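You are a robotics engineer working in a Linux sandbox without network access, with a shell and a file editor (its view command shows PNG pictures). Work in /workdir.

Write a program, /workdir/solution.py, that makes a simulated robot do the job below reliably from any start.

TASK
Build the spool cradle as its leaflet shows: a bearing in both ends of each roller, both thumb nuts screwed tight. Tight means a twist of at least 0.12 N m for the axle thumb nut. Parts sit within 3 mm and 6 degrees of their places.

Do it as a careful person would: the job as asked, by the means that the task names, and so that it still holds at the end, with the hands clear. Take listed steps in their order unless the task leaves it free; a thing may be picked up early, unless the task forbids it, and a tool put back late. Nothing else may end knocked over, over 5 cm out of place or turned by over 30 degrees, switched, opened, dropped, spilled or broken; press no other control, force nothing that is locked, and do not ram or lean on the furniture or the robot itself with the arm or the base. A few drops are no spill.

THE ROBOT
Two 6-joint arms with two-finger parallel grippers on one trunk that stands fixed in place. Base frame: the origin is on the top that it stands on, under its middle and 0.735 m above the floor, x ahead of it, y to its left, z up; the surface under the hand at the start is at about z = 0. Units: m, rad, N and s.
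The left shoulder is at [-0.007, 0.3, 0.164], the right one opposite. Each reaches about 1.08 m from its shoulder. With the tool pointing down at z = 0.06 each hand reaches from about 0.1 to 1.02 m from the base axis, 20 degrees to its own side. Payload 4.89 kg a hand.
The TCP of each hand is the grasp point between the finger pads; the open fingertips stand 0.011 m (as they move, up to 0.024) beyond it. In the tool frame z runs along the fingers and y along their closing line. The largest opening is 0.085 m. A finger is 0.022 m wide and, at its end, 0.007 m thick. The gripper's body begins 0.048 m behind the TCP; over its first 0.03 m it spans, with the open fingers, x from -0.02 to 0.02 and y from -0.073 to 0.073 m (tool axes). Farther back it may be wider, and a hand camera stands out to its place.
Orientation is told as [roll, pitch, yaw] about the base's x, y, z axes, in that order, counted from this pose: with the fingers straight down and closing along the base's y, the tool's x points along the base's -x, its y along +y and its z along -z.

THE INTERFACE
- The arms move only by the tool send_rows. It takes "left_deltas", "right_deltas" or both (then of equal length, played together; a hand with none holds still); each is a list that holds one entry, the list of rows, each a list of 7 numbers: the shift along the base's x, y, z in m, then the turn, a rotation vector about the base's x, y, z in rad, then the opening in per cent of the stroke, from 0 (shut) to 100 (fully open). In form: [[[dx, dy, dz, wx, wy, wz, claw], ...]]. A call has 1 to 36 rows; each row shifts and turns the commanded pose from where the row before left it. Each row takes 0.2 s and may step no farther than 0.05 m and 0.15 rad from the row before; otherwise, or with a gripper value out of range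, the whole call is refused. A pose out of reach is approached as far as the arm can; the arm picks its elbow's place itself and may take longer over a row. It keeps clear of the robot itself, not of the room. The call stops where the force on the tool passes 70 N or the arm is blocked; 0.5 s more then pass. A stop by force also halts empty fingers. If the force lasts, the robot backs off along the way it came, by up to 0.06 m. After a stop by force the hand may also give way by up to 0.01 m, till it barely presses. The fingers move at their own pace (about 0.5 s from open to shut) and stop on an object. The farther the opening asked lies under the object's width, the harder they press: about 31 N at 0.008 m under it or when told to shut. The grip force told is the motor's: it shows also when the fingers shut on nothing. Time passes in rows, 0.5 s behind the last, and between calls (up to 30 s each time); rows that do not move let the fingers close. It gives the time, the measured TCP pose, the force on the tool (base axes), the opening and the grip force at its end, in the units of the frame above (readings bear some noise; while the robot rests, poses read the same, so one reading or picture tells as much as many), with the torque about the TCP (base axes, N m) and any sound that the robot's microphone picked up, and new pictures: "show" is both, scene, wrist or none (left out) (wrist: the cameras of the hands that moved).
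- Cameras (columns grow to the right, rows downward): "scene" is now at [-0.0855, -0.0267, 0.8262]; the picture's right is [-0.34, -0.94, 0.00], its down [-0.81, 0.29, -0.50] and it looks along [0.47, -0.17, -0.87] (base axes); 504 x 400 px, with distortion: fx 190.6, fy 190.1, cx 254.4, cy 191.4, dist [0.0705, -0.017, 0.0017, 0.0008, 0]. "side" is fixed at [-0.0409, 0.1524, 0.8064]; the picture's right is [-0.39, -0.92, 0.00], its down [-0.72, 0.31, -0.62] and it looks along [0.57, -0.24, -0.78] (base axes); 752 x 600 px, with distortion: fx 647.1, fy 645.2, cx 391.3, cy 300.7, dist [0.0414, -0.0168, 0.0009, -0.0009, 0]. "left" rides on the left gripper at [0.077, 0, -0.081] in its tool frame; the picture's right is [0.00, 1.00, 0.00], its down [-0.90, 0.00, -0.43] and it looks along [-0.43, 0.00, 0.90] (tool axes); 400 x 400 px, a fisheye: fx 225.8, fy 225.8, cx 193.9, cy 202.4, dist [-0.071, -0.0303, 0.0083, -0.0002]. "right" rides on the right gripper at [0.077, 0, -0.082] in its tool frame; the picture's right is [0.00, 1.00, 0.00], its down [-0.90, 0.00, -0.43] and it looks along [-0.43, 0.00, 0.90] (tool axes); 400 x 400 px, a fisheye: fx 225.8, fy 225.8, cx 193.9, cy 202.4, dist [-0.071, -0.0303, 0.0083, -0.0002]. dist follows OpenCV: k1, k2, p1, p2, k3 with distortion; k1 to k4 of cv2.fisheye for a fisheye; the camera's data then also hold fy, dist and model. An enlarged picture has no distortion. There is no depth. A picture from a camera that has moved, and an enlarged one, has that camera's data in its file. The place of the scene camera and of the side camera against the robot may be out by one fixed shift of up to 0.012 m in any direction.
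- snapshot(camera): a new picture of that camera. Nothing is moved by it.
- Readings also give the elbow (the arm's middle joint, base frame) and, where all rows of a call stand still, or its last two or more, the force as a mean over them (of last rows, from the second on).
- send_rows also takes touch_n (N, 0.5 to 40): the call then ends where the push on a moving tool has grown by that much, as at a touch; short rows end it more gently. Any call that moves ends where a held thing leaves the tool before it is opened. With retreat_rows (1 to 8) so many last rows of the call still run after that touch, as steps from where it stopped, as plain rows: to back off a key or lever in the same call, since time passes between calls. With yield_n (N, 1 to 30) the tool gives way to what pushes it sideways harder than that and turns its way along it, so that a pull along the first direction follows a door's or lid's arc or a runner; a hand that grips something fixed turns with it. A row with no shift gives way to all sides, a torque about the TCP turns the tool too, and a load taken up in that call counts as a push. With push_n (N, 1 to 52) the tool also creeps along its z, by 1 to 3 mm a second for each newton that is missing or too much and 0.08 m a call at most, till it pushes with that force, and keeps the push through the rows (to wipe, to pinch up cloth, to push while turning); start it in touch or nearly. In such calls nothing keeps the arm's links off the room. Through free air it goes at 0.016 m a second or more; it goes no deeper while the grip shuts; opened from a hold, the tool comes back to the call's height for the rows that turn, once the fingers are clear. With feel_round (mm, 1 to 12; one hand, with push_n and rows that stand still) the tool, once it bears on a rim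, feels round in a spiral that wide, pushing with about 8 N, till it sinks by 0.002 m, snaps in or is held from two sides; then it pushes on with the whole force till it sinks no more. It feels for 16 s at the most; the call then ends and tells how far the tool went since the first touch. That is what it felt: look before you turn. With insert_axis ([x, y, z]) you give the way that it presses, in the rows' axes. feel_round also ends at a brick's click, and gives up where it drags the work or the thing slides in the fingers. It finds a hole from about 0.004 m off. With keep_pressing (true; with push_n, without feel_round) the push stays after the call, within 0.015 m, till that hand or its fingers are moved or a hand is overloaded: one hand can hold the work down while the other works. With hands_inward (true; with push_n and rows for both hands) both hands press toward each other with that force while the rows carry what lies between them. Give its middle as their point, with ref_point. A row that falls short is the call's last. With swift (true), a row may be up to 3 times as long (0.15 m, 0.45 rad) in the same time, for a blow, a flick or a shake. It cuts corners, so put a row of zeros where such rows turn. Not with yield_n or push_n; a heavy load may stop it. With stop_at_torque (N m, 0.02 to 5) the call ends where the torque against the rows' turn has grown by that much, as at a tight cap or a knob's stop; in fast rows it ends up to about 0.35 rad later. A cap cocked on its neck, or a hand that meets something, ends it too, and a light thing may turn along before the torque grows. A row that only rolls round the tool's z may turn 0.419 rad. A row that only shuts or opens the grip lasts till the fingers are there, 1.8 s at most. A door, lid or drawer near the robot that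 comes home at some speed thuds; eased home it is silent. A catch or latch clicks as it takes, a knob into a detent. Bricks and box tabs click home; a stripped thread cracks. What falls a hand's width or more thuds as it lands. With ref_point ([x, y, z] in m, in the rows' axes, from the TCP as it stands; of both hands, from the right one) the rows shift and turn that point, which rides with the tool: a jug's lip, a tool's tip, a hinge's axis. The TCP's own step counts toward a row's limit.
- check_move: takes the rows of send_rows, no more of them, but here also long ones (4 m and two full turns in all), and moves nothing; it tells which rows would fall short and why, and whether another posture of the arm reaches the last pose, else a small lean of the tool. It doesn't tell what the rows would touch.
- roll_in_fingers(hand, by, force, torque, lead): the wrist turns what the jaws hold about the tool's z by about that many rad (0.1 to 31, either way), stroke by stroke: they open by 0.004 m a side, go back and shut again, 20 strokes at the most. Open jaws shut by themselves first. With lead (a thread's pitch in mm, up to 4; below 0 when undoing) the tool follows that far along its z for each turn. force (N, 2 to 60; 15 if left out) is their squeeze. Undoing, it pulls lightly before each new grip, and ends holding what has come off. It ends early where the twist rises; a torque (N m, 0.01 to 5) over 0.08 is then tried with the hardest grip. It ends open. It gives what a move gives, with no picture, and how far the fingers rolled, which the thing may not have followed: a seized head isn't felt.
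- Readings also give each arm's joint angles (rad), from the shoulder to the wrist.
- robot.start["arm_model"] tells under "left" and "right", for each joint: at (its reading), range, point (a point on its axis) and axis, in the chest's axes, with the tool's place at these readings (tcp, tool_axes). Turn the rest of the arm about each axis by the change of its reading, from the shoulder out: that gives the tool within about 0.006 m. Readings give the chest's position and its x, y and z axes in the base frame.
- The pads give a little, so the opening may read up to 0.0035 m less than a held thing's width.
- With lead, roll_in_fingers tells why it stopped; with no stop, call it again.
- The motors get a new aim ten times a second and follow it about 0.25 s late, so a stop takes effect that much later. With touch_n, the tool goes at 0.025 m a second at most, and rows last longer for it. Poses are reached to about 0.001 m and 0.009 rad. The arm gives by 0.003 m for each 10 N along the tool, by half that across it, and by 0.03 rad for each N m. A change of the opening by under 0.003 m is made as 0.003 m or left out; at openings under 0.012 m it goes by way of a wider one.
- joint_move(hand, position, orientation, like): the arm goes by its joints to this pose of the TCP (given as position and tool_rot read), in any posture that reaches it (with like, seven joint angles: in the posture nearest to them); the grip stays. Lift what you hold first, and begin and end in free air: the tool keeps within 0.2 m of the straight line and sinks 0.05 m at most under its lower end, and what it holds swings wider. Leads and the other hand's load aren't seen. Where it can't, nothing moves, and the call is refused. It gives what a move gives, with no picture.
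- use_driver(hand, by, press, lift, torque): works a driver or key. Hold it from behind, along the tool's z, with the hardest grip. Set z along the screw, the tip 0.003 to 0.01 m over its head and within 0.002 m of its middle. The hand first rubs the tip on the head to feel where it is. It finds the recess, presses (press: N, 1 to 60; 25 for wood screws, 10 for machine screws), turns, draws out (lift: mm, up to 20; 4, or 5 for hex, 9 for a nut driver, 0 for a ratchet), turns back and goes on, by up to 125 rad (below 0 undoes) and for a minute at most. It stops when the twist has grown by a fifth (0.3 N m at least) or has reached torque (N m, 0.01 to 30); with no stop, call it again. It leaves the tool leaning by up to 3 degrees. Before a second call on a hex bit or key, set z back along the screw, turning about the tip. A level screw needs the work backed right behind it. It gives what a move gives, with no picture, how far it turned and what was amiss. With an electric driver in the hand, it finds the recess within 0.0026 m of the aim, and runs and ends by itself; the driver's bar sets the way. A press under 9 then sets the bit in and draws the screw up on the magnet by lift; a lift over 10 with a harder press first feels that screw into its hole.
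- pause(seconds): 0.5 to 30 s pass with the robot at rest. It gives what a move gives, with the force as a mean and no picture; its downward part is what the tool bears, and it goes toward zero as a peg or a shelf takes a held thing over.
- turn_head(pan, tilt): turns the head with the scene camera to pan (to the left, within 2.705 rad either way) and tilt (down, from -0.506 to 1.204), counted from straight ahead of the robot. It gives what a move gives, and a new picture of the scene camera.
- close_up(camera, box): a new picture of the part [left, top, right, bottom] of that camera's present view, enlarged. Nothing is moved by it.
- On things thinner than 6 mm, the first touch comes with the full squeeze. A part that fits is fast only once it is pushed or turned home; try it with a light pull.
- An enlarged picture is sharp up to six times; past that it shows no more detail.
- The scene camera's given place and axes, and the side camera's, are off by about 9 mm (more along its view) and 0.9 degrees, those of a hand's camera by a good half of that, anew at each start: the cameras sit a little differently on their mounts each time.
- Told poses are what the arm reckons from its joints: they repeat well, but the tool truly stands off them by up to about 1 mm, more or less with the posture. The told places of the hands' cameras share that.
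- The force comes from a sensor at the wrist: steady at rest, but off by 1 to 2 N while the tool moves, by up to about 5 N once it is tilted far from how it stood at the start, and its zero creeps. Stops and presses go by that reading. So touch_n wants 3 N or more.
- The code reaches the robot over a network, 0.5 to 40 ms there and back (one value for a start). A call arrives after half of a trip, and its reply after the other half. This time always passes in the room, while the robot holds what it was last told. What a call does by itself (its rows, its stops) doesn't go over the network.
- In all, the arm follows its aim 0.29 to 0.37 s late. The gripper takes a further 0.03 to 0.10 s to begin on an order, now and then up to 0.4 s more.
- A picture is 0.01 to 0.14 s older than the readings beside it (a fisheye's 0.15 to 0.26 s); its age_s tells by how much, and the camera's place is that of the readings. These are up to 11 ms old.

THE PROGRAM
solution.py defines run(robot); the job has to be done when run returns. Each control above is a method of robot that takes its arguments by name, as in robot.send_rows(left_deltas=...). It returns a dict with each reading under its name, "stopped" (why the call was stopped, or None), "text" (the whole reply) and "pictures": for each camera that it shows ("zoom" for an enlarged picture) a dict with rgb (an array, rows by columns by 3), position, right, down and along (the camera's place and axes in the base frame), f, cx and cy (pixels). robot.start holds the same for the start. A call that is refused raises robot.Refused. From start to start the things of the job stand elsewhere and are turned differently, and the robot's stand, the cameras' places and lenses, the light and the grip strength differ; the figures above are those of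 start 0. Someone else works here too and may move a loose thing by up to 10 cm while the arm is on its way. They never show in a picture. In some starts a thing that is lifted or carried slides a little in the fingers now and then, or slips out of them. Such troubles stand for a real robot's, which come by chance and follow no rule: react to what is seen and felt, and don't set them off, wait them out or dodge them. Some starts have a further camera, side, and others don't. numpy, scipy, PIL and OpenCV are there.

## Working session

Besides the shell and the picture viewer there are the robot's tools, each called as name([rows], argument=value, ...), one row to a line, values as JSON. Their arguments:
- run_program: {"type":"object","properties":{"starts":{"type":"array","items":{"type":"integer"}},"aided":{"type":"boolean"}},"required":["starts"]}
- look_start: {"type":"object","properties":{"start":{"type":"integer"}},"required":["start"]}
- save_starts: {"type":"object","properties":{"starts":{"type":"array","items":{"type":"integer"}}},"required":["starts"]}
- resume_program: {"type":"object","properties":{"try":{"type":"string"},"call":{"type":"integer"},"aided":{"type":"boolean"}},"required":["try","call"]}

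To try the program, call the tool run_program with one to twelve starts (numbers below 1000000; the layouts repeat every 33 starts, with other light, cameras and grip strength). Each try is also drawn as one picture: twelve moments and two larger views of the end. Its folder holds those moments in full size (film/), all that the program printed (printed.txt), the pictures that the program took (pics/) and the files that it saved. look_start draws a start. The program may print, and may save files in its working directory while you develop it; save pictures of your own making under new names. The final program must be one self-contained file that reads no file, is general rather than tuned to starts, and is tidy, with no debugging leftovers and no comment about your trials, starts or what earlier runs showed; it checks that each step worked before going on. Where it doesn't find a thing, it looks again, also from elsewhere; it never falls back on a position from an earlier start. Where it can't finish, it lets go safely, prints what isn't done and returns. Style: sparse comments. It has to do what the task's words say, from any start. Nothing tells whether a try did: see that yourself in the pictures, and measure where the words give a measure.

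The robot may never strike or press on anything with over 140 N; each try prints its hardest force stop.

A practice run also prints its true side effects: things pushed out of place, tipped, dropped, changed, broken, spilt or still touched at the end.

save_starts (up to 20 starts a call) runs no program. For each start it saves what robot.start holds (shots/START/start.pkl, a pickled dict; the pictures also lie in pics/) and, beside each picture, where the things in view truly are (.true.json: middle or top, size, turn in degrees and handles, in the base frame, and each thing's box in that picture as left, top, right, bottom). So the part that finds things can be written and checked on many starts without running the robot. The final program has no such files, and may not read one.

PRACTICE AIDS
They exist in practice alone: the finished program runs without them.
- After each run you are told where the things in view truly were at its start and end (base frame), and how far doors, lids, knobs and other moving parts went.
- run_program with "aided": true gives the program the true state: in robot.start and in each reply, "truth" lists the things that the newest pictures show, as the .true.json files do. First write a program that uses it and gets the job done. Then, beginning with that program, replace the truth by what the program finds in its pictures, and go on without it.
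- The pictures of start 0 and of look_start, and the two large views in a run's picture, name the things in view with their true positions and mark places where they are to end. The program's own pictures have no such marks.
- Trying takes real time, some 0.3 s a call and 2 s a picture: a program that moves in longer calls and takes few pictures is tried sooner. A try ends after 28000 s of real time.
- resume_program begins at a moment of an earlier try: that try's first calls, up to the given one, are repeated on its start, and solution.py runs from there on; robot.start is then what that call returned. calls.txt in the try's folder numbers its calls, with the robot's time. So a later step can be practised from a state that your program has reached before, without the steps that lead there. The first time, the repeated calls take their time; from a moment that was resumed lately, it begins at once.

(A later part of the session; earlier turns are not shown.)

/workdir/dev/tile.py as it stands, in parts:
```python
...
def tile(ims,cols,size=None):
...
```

```bash
cd /workdir; ls; ls dev runs; cat dev/p0_head.py dev/p1_hand.py
```

```text
dev
pics
runs
shots
solution.py
start0
dev:
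base.py
e1.py
e2.py
e3.py
e4.py
e5.py
e6.py
geo.py
geo2.py
p0_head.py
p1_hand.py
tile.py

runs:
002_start1
003_start0
004_start0
005_start0
006_start0
007_start0
008_start0
009_start1
009_start10
009_start11
009_start2
009_start3
009_start33
009_start4
009_start5
009_start6
009_start7
009_start8
009_start9
"""Builds the spool cradle with the left hand, guided by its camera and by touch."""
import cv2
import numpy as np
from scipy.ndimage import gaussian_filter1d
from scipy.optimize import least_squares
from scipy.spatial.transform import Rotation as Rot

UP = np.array([0.0, 0.0, 1.0])


class Trouble(Exception):
    """A step that did not work and cannot be mended."""


def spin(angle):
    return Rot.from_rotvec(angle * UP)


def wrap(angle):
    return (angle + np.pi) % (2 * np.pi) - np.pi


def heading(angle):
    return np.array([np.cos(angle), np.sin(angle), 0.0])


def flat(vector):
    return np.array([vector[0], vector[1], 0.0])


def at_height(point, z):
    return np.array([point[0], point[1], z])


def swing_twist(rot):
    """Splits a rotation into a lean (level rotation vector) after a turn about the vertical."""
    q = rot.as_quat()
    yaw = wrap(2 * np.arctan2(q[2], q[3]))
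    return (rot * spin(-yaw)).as_rotvec(), yaw


# ---------------------------------------------------------------- the hand

STROKE = 0.085


def tip_length(opening):
    """How far the fingertips stand beyond the TCP."""
    return float(np.interp(opening, [0.0, 0.022, 0.029, 0.038, 0.056, 0.07, 0.085],
                           [0.0237, 0.0237, 0.0233, 0.0223, 0.019, 0.0155, 0.0107]))


class Hand:
    """One arm. Its own axes are the base's at yaw 0: z up the fingers, the camera towards -x."""

    def __init__(self, robot, side):
        self.robot, self.side = robot, side
        self.read(robot.start)
        self.claw = min(self.opening, STROKE)
        self.accept()

    def read(self, reply):
        side = self.side
        self.reply = reply
        self.pos = np.array(reply[side + "_position"], float)
        self.rot = Rot.from_euler("xyz", reply[side + "_tool_rot"])
        self.force = np.array(reply[side + "_ft_force"], float)
        self.torque = np.array(reply[side + "_wrist_torque"], float)
        self.opening = reply[side + "_opening"]
        self.squeeze = reply[side + "_gripper_force"]
        self.joints = reply[side + "_joint angles"]
        self.stopped = reply["stopped"]

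    def accept(self):
        """Takes the measured pose as the commanded one."""
        self.aim, self.aim_rot = self.pos.copy(), self.rot

    @property
    def yaw(self):
        """The commanded yaw, counted on the branch that the wrist is wound to."""
        wound = self.joints[6] - self.joints[0] if self.side == "left" else self.joints[0] - self.joints[6]
        return wound + wrap(swing_twist(self.aim_rot)[1] - wound)

    def move(self, pos=None, yaw=None, lean=None, opening=None, step=0.04, rest=0, pivot=None, **options):
        """Goes straight to a pose; pos is that of the pivot (hand axes), else of the TCP."""
        pivot = np.zeros(3) if pivot is None else pivot
        pos0, yaw0, lean0 = self.aim + self.aim_rot.apply(pivot), self.yaw, swing_twist(self.aim_rot)[0]
        shift = np.zeros(3) if pos is None else pos - pos0
        turn = 0.0 if yaw is None else yaw - yaw0
        tilt = np.zeros(3) if lean is None else lean - lean0
        if opening is not None:
            self.claw = float(np.clip(opening, 0.0, STROKE))
        count = int(max(1, np.ceil(np.linalg.norm(shift) / step),
                        np.ceil((abs(turn) + np.linalg.norm(tilt)) / 0.13)))
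        shares = [k / count for k in range(1, count + 1)] + [1.0] * rest
        for first in range(0, len(shares), 36):
            began, rows = self.aim, []
            for share in shares[first:first + 36]:
                rot = Rot.from_rotvec(lean0 + share * tilt) * spin(yaw0 + share * turn)
                # The robot rounds its rows; rounding here keeps the commanded pose known.
                d = np.round(pos0 + share * shift - rot.apply(pivot) - self.aim, 4)
                w = np.round((rot * self.aim_rot.inv()).as_rotvec(), 3)
                self.aim, self.aim_rot = self.aim + d, Rot.from_rotvec(w) * self.aim_rot
                rows.append([*map(float, d), *map(float, w), 100 * self.claw / STROKE])
            self.read(self.robot.send_rows(**{self.side + "_deltas": [rows]}, **options))
            if self.stopped:
                way = self.aim - began
                if "touch_n" in options and way.any() and not turn and not tilt.any():
                    self.aim = self.aim + way * (way @ (self.pos - self.aim)) / (way @ way)
                else:
                    self.accept()
                return False
        return True

    def settle(self, pos, yaw=None, lean=None, pivot=None, within=0.0003, tries=5):
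        """Goes to a pose in free air and trims away what the joints' friction leaves."""
        pivot = np.zeros(3) if pivot is None else pivot
        self.move(pos, yaw, lean, pivot=pivot, rest=2)
        rot, yaw, lean = self.aim_rot, self.yaw, swing_twist(self.aim_rot)[0]
        for _ in range(tries):
            miss = self.pos + self.rot.apply(pivot) - pos
            askew = (self.rot * rot.inv()).as_rotvec()
            if np.hypot(*miss[:2]) < within and abs(miss[2]) < 0.001 and np.linalg.norm(askew) < 0.008:
                break
            if np.linalg.norm(self.pos - self.aim) > 0.001 or np.linalg.norm(askew) > 0.008:
                self.accept()
                self.move(pos, yaw, lean, pivot=pivot, rest=2)
            else:
                self.move(self.aim - 0.6 * miss, rest=2)
        return np.linalg.norm(self.pos + self.rot.apply(pivot) - pos) < 0.002
```

```bash
cd /workdir; cat dev/geo.py; echo -------; cat dev/geo2.py; echo -------; cat dev/tile.py; echo ------; tail -n 120 solution.py
```

```text
import pickle,sys,cv2,numpy as np
from scipy.spatial.transform import Rotation as Rot
from scipy.optimize import least_squares
from scipy.ndimage import gaussian_filter1d
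from tile import tile
np.set_printoptions(precision=3, suppress=True, linewidth=160)
D,G=pickle.load(open('/workdir/runs/005_start0/geo.pkl','rb'))
def campose(p,m):
    A=np.c_[p['right'],p['down'],p['along']]; u,_,v=np.linalg.svd(A); A=u@v
    return A@Rot.from_rotvec(m[3:]).as_matrix(), p['position']+A@m[:3]
def proj(p,m,X):
    R,c=campose(p,m); d=(X-c)@R
    return np.c_[p['cx']+p['f']*d[:,0]/d[:,2],p['cy']+p['f']*d[:,1]/d[:,2]]
def rrect(L,W,r):
    P=[];N=[]
    for sx,sy,a0 in((1,1,0),(-1,1,90),(-1,-1,180),(1,-1,270)):
        for a in np.radians(a0+np.array([15,35,55,75])):
            n=np.array([np.cos(a),np.sin(a)]);P.append(np.array([sx*(L/2-r),sy*(W/2-r)])+r*n);N.append(n)
    for s in(1,-1):
        for t in np.linspace(-1,1,30): P.append([t*(L/2-r),s*W/2]);N.append([0,s])
        for t in np.linspace(-1,1,14): P.append([s*L/2,t*(W/2-r)]);N.append([s,0])
    return np.array(P),np.array(N,float)
def meas(p,m,X,N,reach,chan):
    u=proj(p,m,X); T=np.cross([0,0,1],N); t=proj(p,m,X+1e-4*T)-u; t/=np.linalg.norm(t,axis=1)[:,None]
    n=np.c_[t[:,1],-t[:,0]]; n*=np.sign(((proj(p,m,X+1e-4*N)-u)*n).sum(1))[:,None]
    s=np.arange(-reach-3,reach+3.1,.5)
    im=p['rgb'].astype(np.float32)
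    pr=0
    for k in(-1,0,1):
        q=(u+k*t)[:,None]+n[:,None]*s[None,:,None]
        pr=pr+cv2.remap(im,q[...,0].astype('f4'),q[...,1].astype('f4'),cv2.INTER_LINEAR,borderMode=cv2.BORDER_REPLICATE)/3
    c=chan(pr); g=-gaussian_filter1d(c,2,axis=1,order=1)
    i=g[:,6:-6].argmax(1)+6; k=np.arange(len(i)); a,b,cc=g[k,i-1],g[k,i],g[k,i+1]
    o=s[i]+.25*np.clip((a-cc)/(a-2*b+cc-1e-9),-2,2)
    ok=(b>0.4*np.median(b))&(u>3).all(1)&(u<396).all(1)
    return u+n*o[:,None],n,ok
orange=lambda c:(c[...,0]-c[...,1])/(c[...,0]+c[...,1]+30)
green=lambda c:(c[...,1]-c[...,2])/(c[...,1]+c[...,2]+30)
if __name__=='__main__':
    # x: mount6, cheek xyzyaw, frame xyzyaw, rack xyzyaw, L W r, Lr Wr rr
    x=np.r_[np.zeros(6),.339,.022,0,np.radians(-13),.33,-.197,0,np.radians(162),.648,-.073,0,np.radians(169),.132,.056,.008,.084,.138,.008]
    S=[(d[0],d[1]) for d in D if d[0] in('cheek','frame','rack')]
    def pts(x,name,p,top=None):
        k={'cheek':6,'frame':10,'rack':14}[name]; q=x[k:k+4]
        P,N=rrect(*(x[18:21] if name!='rack' else x[21:24])); R=Rot.from_euler('z',q[3]).as_matrix()
        X=np.c_[P,0*P[:,0]]@R.T+q[:3]; N=np.c_[N,0*P[:,0]]@R.T
        if top is None: top=((p['position']-X)*N).sum(1)<0
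        X[:,2]+=top*(0.008 if name!='rack' else 0.005)
        return X,N,top
    for reach in(25,15,8,4,3,3):
        M=[]
        for name,p in S:
            X,N,top=pts(x,name,p); M.append((top,)+meas(p,x[:6],X,N,reach,orange if name!='rack' else green))
        x0=x.copy()
        def res(x):
            r=[(((proj(p,x[:6],pts(x,name,p,m[0])[0])-m[1])*m[2]).sum(1))[m[3]] for (name,p),m in zip(S,M)]
            res.parts=r
            return np.concatenate(r+[[x[8]/2e-5],(x[18:21]-x0[18:21])/(1e-5 if reach>10 else 1e-2)])
        r=least_squares(res,x,loss='cauchy',f_scale=reach/8,x_scale=1e-3); x=r.x; res(x)
        print(reach,x*1000,np.median(np.abs(r.fun)))
    print([round(float(np.median(np.abs(q))),2) for q in res.parts])
    print(np.degrees(x[[9,13,17]]))
    pickle.dump(x,open('/tmp/x.pkl','wb'))
-------
from geo import *
import geo
x=pickle.load(open('/tmp/x.pkl','rb'))
S=[(d[0],d[1]) for d in D if d[0] in('cheek','frame','rack')]
def pts(x,name,p,top=None):
    k={'cheek':6,'frame':10,'rack':14}[name]; q=x[k:k+4]
    P,N=rrect(*(x[18:21] if name!='rack' else x[21:24])); R=Rot.from_euler('z',q[3]).as_matrix()
    X=np.c_[P,0*P[:,0]]@R.T+q[:3]; N=np.c_[N,0*P[:,0]]@R.T
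    if top is None: top=((p['position']-X)*N).sum(1)<0
    X[:,2]+=top*(0.008 if name!='rack' else 0.005)
    return X,N,top
for reach in(3,3,2):
    M=[]
    for name,p in S:
        X,N,top=pts(x,name,p); u,n,ok=meas(p,x[:6],X,N,reach,(lambda c:c[...,0]-c[...,1]) if name!='rack' else (lambda c:c[...,1]-c[...,2]))
        M.append((top,u,n,ok&top))
    def res(x):
        r=[(((proj(p,x[:6],pts(x,name,p,m[0])[0])-m[1])*m[2]).sum(1))[m[3]] for (name,p),m in zip(S,M)]
        res.parts=r
        return np.concatenate(r+[[x[8]/2e-5]])
    r=least_squares(res,x,loss='cauchy',f_scale=.3,x_scale=1e-3); x=r.x; res(x)
    print(reach,x*1000,np.median(np.abs(r.fun)))
print([round(float(np.median(np.abs(q))),2) for q in res.parts])
m=x[:6]
a=np.linspace(0,2*np.pi,48,endpoint=False); U=np.c_[np.cos(a),np.sin(a),0*a]
def circ(idx,c,r,chan,fixz=False,sel=None):
    y=np.r_[c,r]
    for reach in(8,4,2,2):
        M=[meas(D[i][1],m,y[:3]+y[3]*U,U,reach,chan) for i in idx]
        if sel: M=[(u,n,ok&sel(((D[i][1]['position']-y[:3]-y[3]*U)*U).sum(1))) for i,(u,n,ok) in zip(idx,M)]
        f=lambda y:np.concatenate([(((proj(D[i][1],m,y[:3]+y[3]*U)-q[0])*q[1]).sum(1))[q[2]] for i,q in zip(idx,M)]+[[(y[2]-c[2])*(1e5 if fixz else 1)]])
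        r=least_squares(f,y,loss='cauchy',f_scale=.4,x_scale=1e-3); y=r.x
    return y,np.median(np.abs(r.fun))
def loc(k,P): return Rot.from_euler('z',x[k+3]).apply(P)+x[k:k+3]
def inv(k,P): return Rot.from_euler('z',-x[k+3]).apply(P-x[k:k+3])
for P,r in(([.0436,.01,.007],.0043),([-.0436,.01,.007],.0043),([.015,-.015,.007],.0063),([-.015,-.015,.007],.0063)):
    y,e=circ(range(9),loc(6,P),r,lambda c:-c[...,0],sel=lambda s:s>0); print('cheek',inv(6,y[:3])*1e3,y[3]*1e3,e)
for P in([.015,-.015,.023],[-.015,-.015,.023]):
    y,e=circ(range(9,15),loc(10,P),.0062,lambda c:-c[...,0]); print('socket',inv(10,y[:3])*1e3,y[3]*1e3,e)
    y,e=circ(range(9,15),loc(10,P),.0093,lambda c:c[...,0],sel=lambda s:s<0); print('socket out',inv(10,y[:3])*1e3,y[3]*1e3,e)
for P in([.021,-.048,.018],[-.021,-.048,.018],[.021,-.006,.018],[-.021,-.006,.018]):
    y,e=circ(range(26,30),loc(14,P),.011,lambda c:c[...,2]-c[...,1],sel=lambda s:s<0); print('bearing',inv(14,y[:3])*1e3,y[3]*1e3,e)
for P in([.021,.049,.096],[-.021,.049,.096]):
    y,e=circ(range(26,30),loc(14,P),.006,lambda c:c[...,2],sel=lambda s:s<0); print('bar',inv(14,y[:3])*1e3,y[3]*1e3,e)
lum=lambda c:c.mean(-1)
y,e=circ([15,16,17],[.272,-.082,.072],.019,lambda c:-lum(c),sel=lambda s:s<0); print('roller',y*1e3,e)
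y,e=circ([18,19],[.483,-.078,.008],.006,lum,sel=lambda s:s<0); print('spacer',y*1e3,e)
y,e=circ([20,21],[.517,.023,.014],.006,lambda c:c[...,0]-c[...,2]); print('nut brass',y*1e3,e)
y,e=circ([22,23],[.637,-.021,.018],.0094,lambda c:-lum(c)); print('seal out',y*1e3,e)
y,e=circ([22,23],[.637,-.021,.018],.006,lum); print('seal in',y*1e3,e)
y,e=circ([24,25],[.618,-.117,.096],.006,lambda c:c[...,2],sel=lambda s:s<0); print('bar',y*1e3,e)
y,e=circ([30,31],loc(10,[-.0436,.01,.11]),.003,lum); print('axle',inv(10,y[:3])*1e3,y[3]*1e3,e)
pickle.dump(x,open('/tmp/x2.pkl','wb'))
-------
import sys,cv2,numpy as np
def tile(ims,cols,size=None):
    if size is None: size=(max(i.shape[1] for i in ims),max(i.shape[0] for i in ims))
    out=[]
    for i in ims:
        s=min(size[0]/i.shape[1],size[1]/i.shape[0])
        j=cv2.resize(i,None,fx=s,fy=s,interpolation=cv2.INTER_AREA if s<1 else cv2.INTER_CUBIC)[:size[1],:size[0]]
        c=np.zeros((size[1],size[0],3),np.uint8); c[:j.shape[0],:j.shape[1]]=j; out.append(c)
    while len(out)%cols: out.append(np.zeros_like(out[0]))
    return np.vstack([np.hstack(out[k:k+cols]) for k in range(0,len(out),cols)])
if __name__=='__main__':
    cols=int(sys.argv[1]); w=int(sys.argv[2]); ims=[]
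    for f in sys.argv[3:]:
        i=cv2.imread(f); cv2.putText(i,f.split('/')[-1][:-4],(3,13),0,0.45,(0,255,255),1); ims.append(i)
    cv2.imwrite('/tmp/t.png',tile(ims,cols,(w,w)))
------
        self.accept()

    def read(self, reply):
        side = self.side
        self.reply = reply
        self.pos = np.array(reply[side + "_position"], float)
        self.rot = Rot.from_euler("xyz", reply[side + "_tool_rot"])
        self.force = np.array(reply[side + "_ft_force"], float)
        self.torque = np.array(reply[side + "_wrist_torque"], float)
        self.opening = reply[side + "_opening"]
        self.squeeze = reply[side + "_gripper_force"]
        self.joints = reply[side + "_joint angles"]
        self.stopped = reply["stopped"]

    def accept(self):
        """Takes the measured pose as the commanded one."""
        self.aim, self.aim_rot = self.pos.copy(), self.rot

    @property
    def yaw(self):
        """The commanded yaw, counted on the branch that the wrist is wound to."""
        wound = self.joints[6] - self.joints[0] if self.side == "left" else self.joints[0] - self.joints[6]
        return wound + wrap(swing_twist(self.aim_rot)[1] - wound)

    def move(self, pos=None, yaw=None, lean=None, opening=None, step=0.04, rest=0, pivot=None, **options):
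        """Goes straight to a pose; pos is that of the pivot (hand axes), else of the TCP."""
        pivot = np.zeros(3) if pivot is None else pivot
        pos0, yaw0, lean0 = self.aim + self.aim_rot.apply(pivot), self.yaw, swing_twist(self.aim_rot)[0]
        shift = np.zeros(3) if pos is None else pos - pos0
        turn = 0.0 if yaw is None else yaw - yaw0
        tilt = np.zeros(3) if lean is None else lean - lean0
        if opening is not None:
            self.claw = float(np.clip(opening, 0.0, STROKE))
        count = int(max(1, np.ceil(np.linalg.norm(shift) / step),
                        np.ceil((abs(turn) + np.linalg.norm(tilt)) / 0.13)))
        shares = [k / count for k in range(1, count + 1)] + [1.0] * rest
        for first in range(0, len(shares), 36):
            began, rows = self.aim, []
            for share in shares[first:first + 36]:
                rot = Rot.from_rotvec(lean0 + share * tilt) * spin(yaw0 + share * turn)
                # The robot rounds its rows; rounding here keeps the commanded pose known.
                d = np.round(pos0 + share * shift - rot.apply(pivot) - self.aim, 4)
                w = np.round((rot * self.aim_rot.inv()).as_rotvec(), 3)
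                self.aim, self.aim_rot = self.aim + d, Rot.from_rotvec(w) * self.aim_rot
                rows.append([*map(float, d), *map(float, w), 100 * self.claw / STROKE])
            self.read(self.robot.send_rows(**{self.side + "_deltas": [rows]}, **options))
            if self.stopped:
                way = self.aim - began
                if "touch_n" in options and way.any() and not turn and not tilt.any():
                    self.aim = self.aim + way * (way @ (self.pos - self.aim)) / (way @ way)
                else:
                    self.accept()
                return False
        return True

    def settle(self, pos, yaw=None, lean=None, pivot=None, within=0.0003, tries=5):
        """Goes to a pose in free air and trims away what the joints' friction leaves."""
        pivot = np.zeros(3) if pivot is None else pivot
        self.move(pos, yaw, lean, pivot=pivot, rest=2)
        rot, yaw, lean = self.aim_rot, self.yaw, swing_twist(self.aim_rot)[0]
        for _ in range(tries):
            miss = self.pos + self.rot.apply(pivot) - pos
            askew = (self.rot * rot.inv()).as_rotvec()
            if np.hypot(*miss[:2]) < within and abs(miss[2]) < 0.001 and np.linalg.norm(askew) < 0.008:
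                break
            if np.linalg.norm(self.pos - self.aim) > 0.001 or np.linalg.norm(askew) > 0.008:
                self.accept()
                self.move(pos, yaw, lean, pivot=pivot, rest=2)
            else:
                self.move(self.aim - 0.6 * miss, rest=2)
        return np.linalg.norm(self.pos + self.rot.apply(pivot) - pos) < 0.002


import pickle
np.set_printoptions(precision=4, suppress=True, linewidth=160)
def fproj(pic, X):
    d = np.atleast_2d(X) - pic['position']
    x, y, z = d @ pic['right'], d @ pic['down'], d @ pic['along']
    r = np.hypot(x, y); th = np.arctan2(r, z); k = pic['dist']
    td = th*(1+k[0]*th**2+k[1]*th**4+k[2]*th**6+k[3]*th**8)
    return np.c_[pic['cx']+pic['f']*td*x/r, pic['cy']+pic['f']*td*y/r]
def run(robot):
    L, R = Hand(robot, 'left'), Hand(robot, 'right')
    T = {}
    def note(r):
        for t in r.get('truth', []):
            T[(t['name'], tuple(t['centre']))] = t
    note(robot.start)
    R.move(at_height(R.pos, 0.42)); R.move(np.array([0.62, -0.42, 0.42]))
    print('right', R.pos, R.joints)
    D = []
    fish = robot.start['pictures']['left']
    def zoom(name, X, rad):
        pic = dict(fish); A = L.rot*Rot.from_euler('xyz', robot.start['left_tool_rot']).inv()
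        pic['position'] = L.pos + A.apply(fish['position']-robot.start['left_position'])
        for k in ('right', 'down', 'along'): pic[k] = A.apply(fish[k])
        X = np.array(X, float)
        uv = fproj(pic, X + rad*np.array([[1,0,0],[-1,0,0],[0,1,0],[0,-1,0]]) @ L.rot.as_matrix().T)
        box = np.clip(np.r_[uv.min(0), uv.max(0)], 0, 400)
        r = robot.close_up(camera='left', box=[float(b) for b in box]); note(r)
        D.append((name, X, r['pictures']['zoom'], L.pos, L.rot.as_rotvec()))
    for x in (0.58, 0.28):
        L.move(np.array([x, -0.11, 0.25]), -np.pi/2, np.zeros(3), rest=3, show='wrist'); note(L.reply)
        D.append(('fish', None, L.reply['pictures']['left'], L.pos, L.rot.as_rotvec()))
        zoom('survey', [x, -0.07, 0], 0.2)
    get = lambda n: [np.array(t['centre']) for (m, _), t in T.items() if n in m]
    c = flat(get('cheek')[0])
    for yaw, z, back in ((-np.pi/2, 0.16, 0.077), (-np.pi, 0.16, 0.0), (-np.pi, 0.27, 0.077), (-np.pi/2, 0.27, -0.03), (0, 0.27, 0.077), (0, 0.16, 0.02)):
        L.move(c + z*UP + back*heading(yaw), yaw, rest=3); zoom('cheek', c, 0.085)
    for name, rad, z in (('frame', 0.085, 0.01), ('spacer', 0.025, 0.005), ('nut', 0.035, 0.01), ('roller', 0.05, 0.045), ('rack', 0.095, 0.01)):
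        P = get(name) if name != 'rack' else [np.mean(get('sealed'), 0)*0.64 + np.mean(get('brace'), 0)*0.36]
        for c in P:
            c = flat(c)
            ok = L.move(c + 0.16*UP, -np.pi/2, rest=3)
            print(name, c, ok, L.pos - L.aim, L.stopped, L.joints, [l for l in L.reply['text'].split('\n') if not l.startswith(('left','right','chest','head','time'))])
            if np.linalg.norm(L.pos - L.aim) > 0.002: L.accept()
            zoom(name, c + z*UP, rad)
            if name == 'rack':
                zoom('bearing', get('sealed')[0], 0.025); zoom('bar', at_height(get('brace')[0], 0.09), 0.025)
    pickle.dump((D, list(T.values())), open('data.pkl', 'wb'))
```

```bash
cd /workdir/dev; cat > v1.py <<'E'
import pickle,cv2,numpy as np
from tile import tile
ims=[]
for s in (1,2,3,4):
    D,T=pickle.load(open(f'/workdir/runs/009_start{s}/data.pkl','rb'))
    if s==1:
        for d in D: print(d[0],{k:(np.round(v,3) if k not in('rgb',) and not isinstance(v,str) else '') for k,v in d[2].items() if k in('f','cx','cy','position','age_s')})
        print(D[0][2].keys(), D[1][2].keys())
    for d in D[:4]: ims.append(d[2]['rgb'][...,::-1].copy())
cv2.imwrite('/tmp/t.png',tile(ims,4,(400,400)))
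E
python3 v1.py
```

```text
fish {'position': array([ 0.579, -0.032,  0.331]), 'f': np.float64(225.8), 'cx': np.float64(193.9), 'cy': np.float64(202.4), 'age_s': np.float64(0.224)}
survey {'position': array([ 0.579, -0.032,  0.331]), 'f': np.float64(93.2), 'cx': np.float64(199.8), 'cy': np.float64(199.8), 'age_s': np.float64(0.224)}
fish {'position': array([ 0.279, -0.032,  0.332]), 'f': np.float64(225.8), 'cx': np.float64(193.9), 'cy': np.float64(202.4), 'age_s': np.float64(0.242)}
survey {'position': array([ 0.279, -0.032,  0.332]), 'f': np.float64(93.2), 'cx': np.float64(199.8), 'cy': np.float64(199.8), 'age_s': np.float64(0.219)}
cheek {'position': array([ 0.435, -0.026,  0.242]), 'f': np.float64(400.9), 'cx': np.float64(201.6), 'cy': np.float64(437.2), 'age_s': np.float64(0.235)}
cheek {'position': array([ 0.512, -0.026,  0.242]), 'f': np.float64(536.5), 'cx': np.float64(203.9), 'cy': np.float64(302.7), 'age_s': np.float64(0.235)}
cheek {'position': array([ 0.435, -0.026,  0.352]), 'f': np.float64(634.2), 'cx': np.float64(203.2), 'cy': np.float64(531.0), 'age_s': np.float64(0.217)}
cheek {'position': array([0.436, 0.081, 0.351]), 'f': np.float64(809.9), 'cx': np.float64(201.6), 'cy': np.float64(343.1), 'age_s': np.float64(0.227)}
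cheek {'position': array([ 0.435, -0.027,  0.352]), 'f': np.float64(635.5), 'cx': np.float64(201.2), 'cy': np.float64(531.3), 'age_s': np.float64(0.214)}
cheek {'position': array([ 0.378, -0.027,  0.242]), 'f': np.float64(501.4), 'cx': np.float64(201.6), 'cy': np.float64(340.8), 'age_s': np.float64(0.219)}
frame {'position': array([ 0.455, -0.083,  0.242]), 'f': np.float64(515.2), 'cx': np.float64(201.6), 'cy': np.float64(295.3), 'age_s': np.float64(0.239)}
spacer {'position': array([ 0.566, -0.092,  0.241]), 'f': np.float64(1492.2), 'cx': np.float64(199.8), 'cy': np.float64(395.1), 'age_s': np.float64(0.221)}
spacer {'position': array([ 0.173, -0.102,  0.242]), 'f': np.float64(1492.2), 'cx': np.float64(251.6), 'cy': np.float64(395.1), 'age_s': np.float64(0.228)}
nut {'position': array([0.178, 0.019, 0.241]), 'f': np.float64(1352.2), 'cx': np.float64(207.9), 'cy': np.float64(377.2), 'age_s': np.float64(0.21)}
nut {'position': array([ 0.253, -0.128,  0.241]), 'f': np.float64(1355.1), 'cx': np.float64(206.6), 'cy': np.float64(376.3), 'age_s': np.float64(0.216)}
roller {'position': array([0.656, 0.089, 0.242]), 'f': np.float64(810.9), 'cx': np.float64(203.9), 'cy': np.float64(276.5), 'age_s': np.float64(0.236)}
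roller {'position': array([0.614, 0.098, 0.242]), 'f': np.float64(810.9), 'cx': np.float64(202.3), 'cy': np.float64(276.3), 'age_s': np.float64(0.24)}
roller {'position': array([0.647, 0.048, 0.242]), 'f': np.float64(810.9), 'cx': np.float64(203.9), 'cy': np.float64(277.6), 'age_s': np.float64(0.221)}
roller {'position': array([0.605, 0.057, 0.241]), 'f': np.float64(810.9), 'cx': np.float64(204.4), 'cy': np.float64(276.3), 'age_s': np.float64(0.225)}
roller {'position': array([ 0.333, -0.031,  0.242]), 'f': np.float64(813.1), 'cx': np.float64(204.9), 'cy': np.float64(275.7), 'age_s': np.float64(0.243)}
roller {'position': array([0.312, 0.049, 0.241]), 'f': np.float64(810.9), 'cx': np.float64(204.4), 'cy': np.float64(275.0), 'age_s': np.float64(0.224)}
rack {'position': array([0.625, 0.047, 0.241]), 'f': np.float64(449.5), 'cx': np.float64(202.2), 'cy': np.float64(290.0), 'age_s': np.float64(0.232)}
bearing {'position': array([0.625, 0.047, 0.241]), 'f': np.float64(1492.2), 'cx': np.float64(-10.1), 'cy': np.float64(659.1), 'age_s': np.float64(0.242)}
bar {'position': array([0.625, 0.047, 0.241]), 'f': np.float64(1492.2), 'cx': np.float64(131.1), 'cy': np.float64(-201.6), 'age_s': np.float64(0.229)}
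dict_keys(['position', 'right', 'down', 'along', 'f', 'cx', 'cy', 'fy', 'dist', 'model', 'age_s', 'rgb']) dict_keys(['position', 'right', 'down', 'along', 'f', 'cx', 'cy', 'age_s', 'rgb'])
```

View /tmp/t.png

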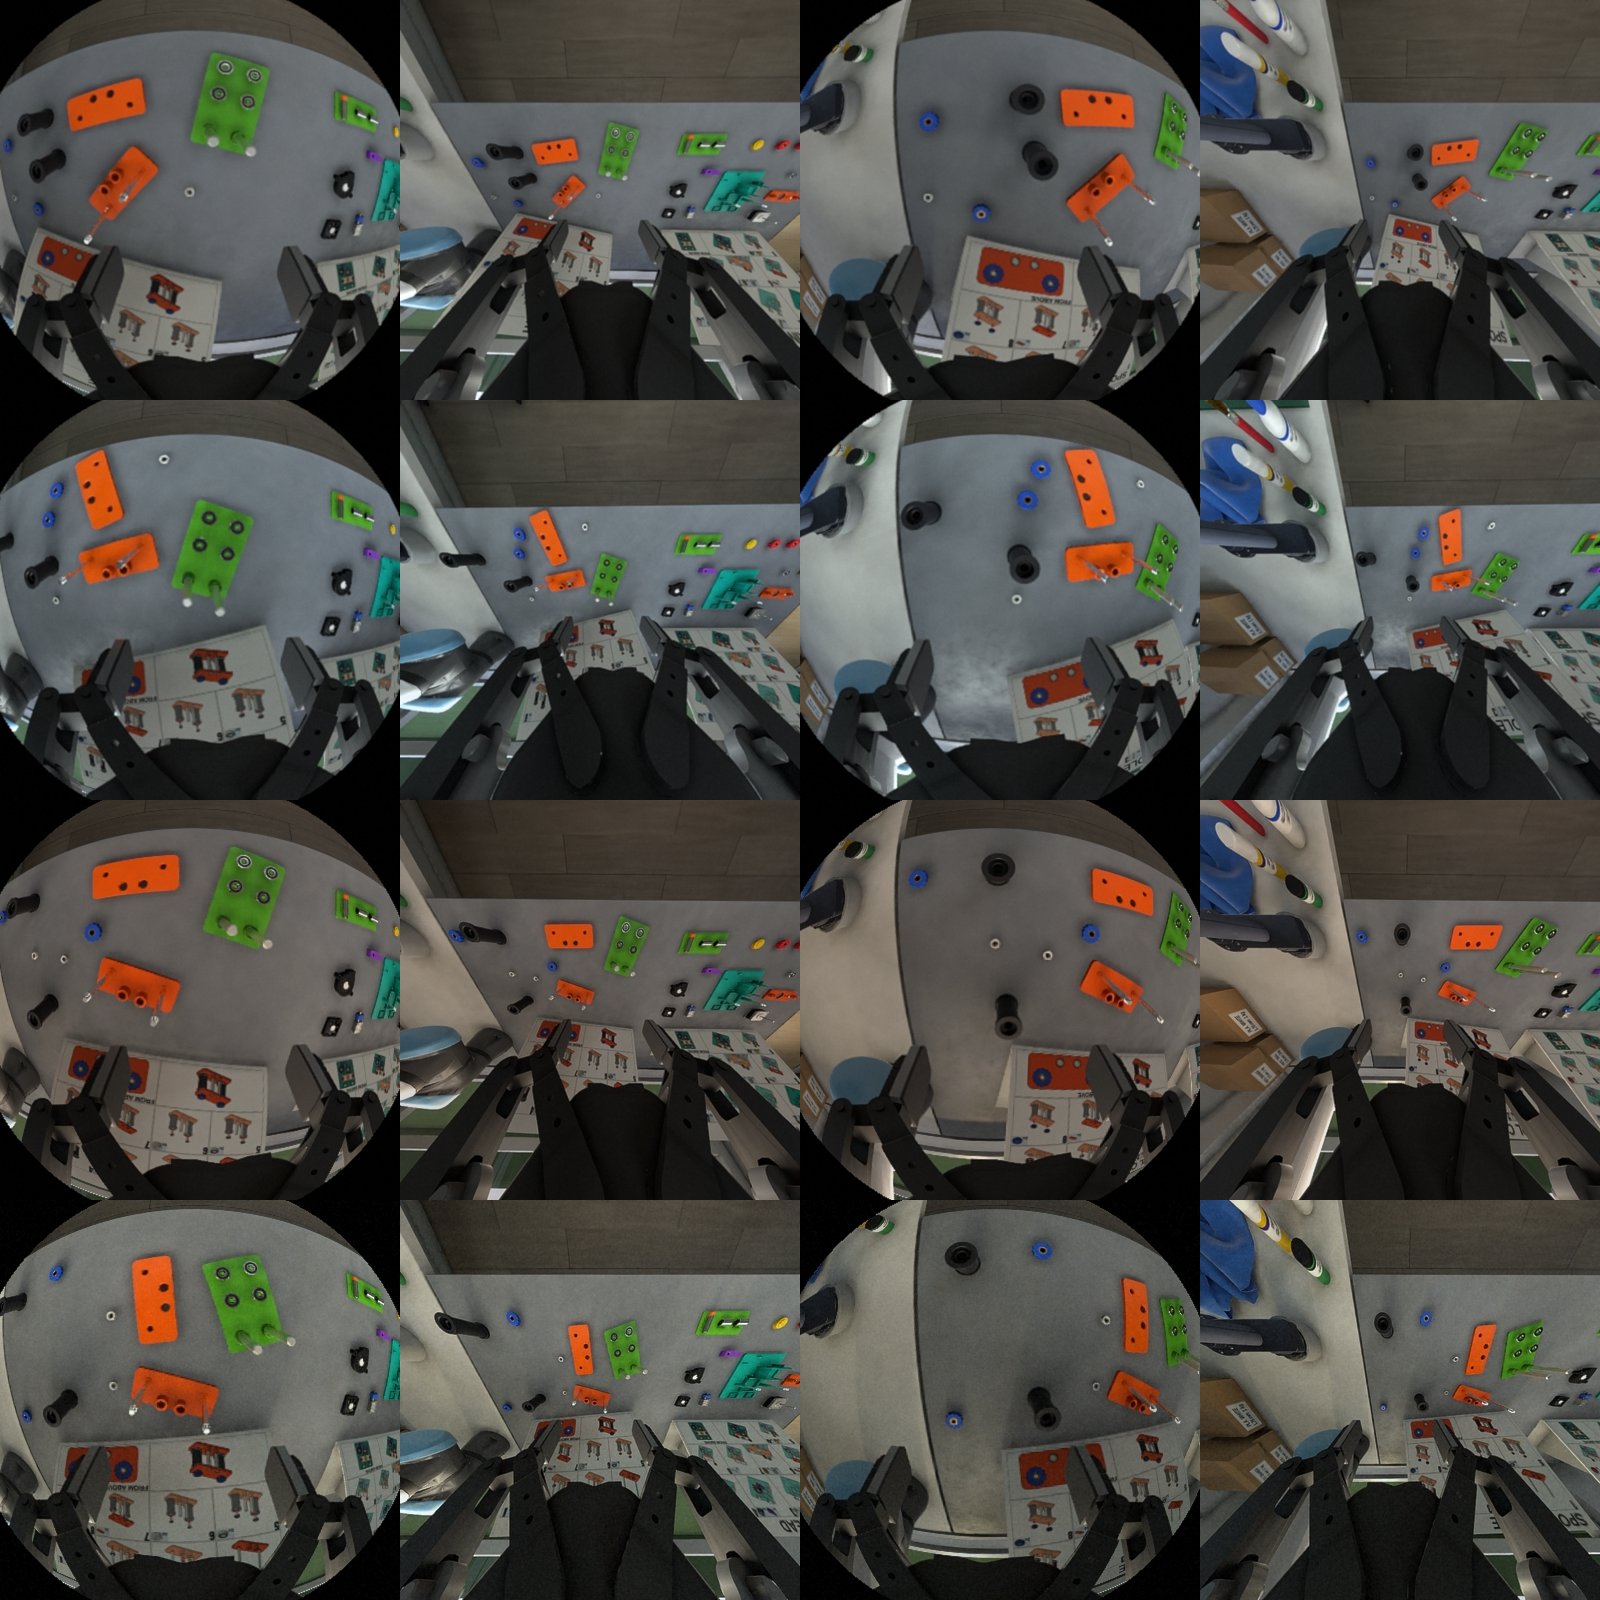

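```bash
cd /workdir/dev; cat > v1.py <<'E'
import pickle,cv2,numpy as np
from tile import tile
ims=[]
for s in (2,4,5,6,7,8,9,10):
    D,T=pickle.load(open(f'/workdir/runs/009_start{s}/data.pkl','rb'))
    for k in (10,11,13,15,19,21,22,23): ims.append(D[k][2]['rgb'][...,::-1].copy())
cv2.imwrite('/tmp/t.png',tile(ims,8,(200,200)))
E
python3 v1.py
```

```text
(no output)
```

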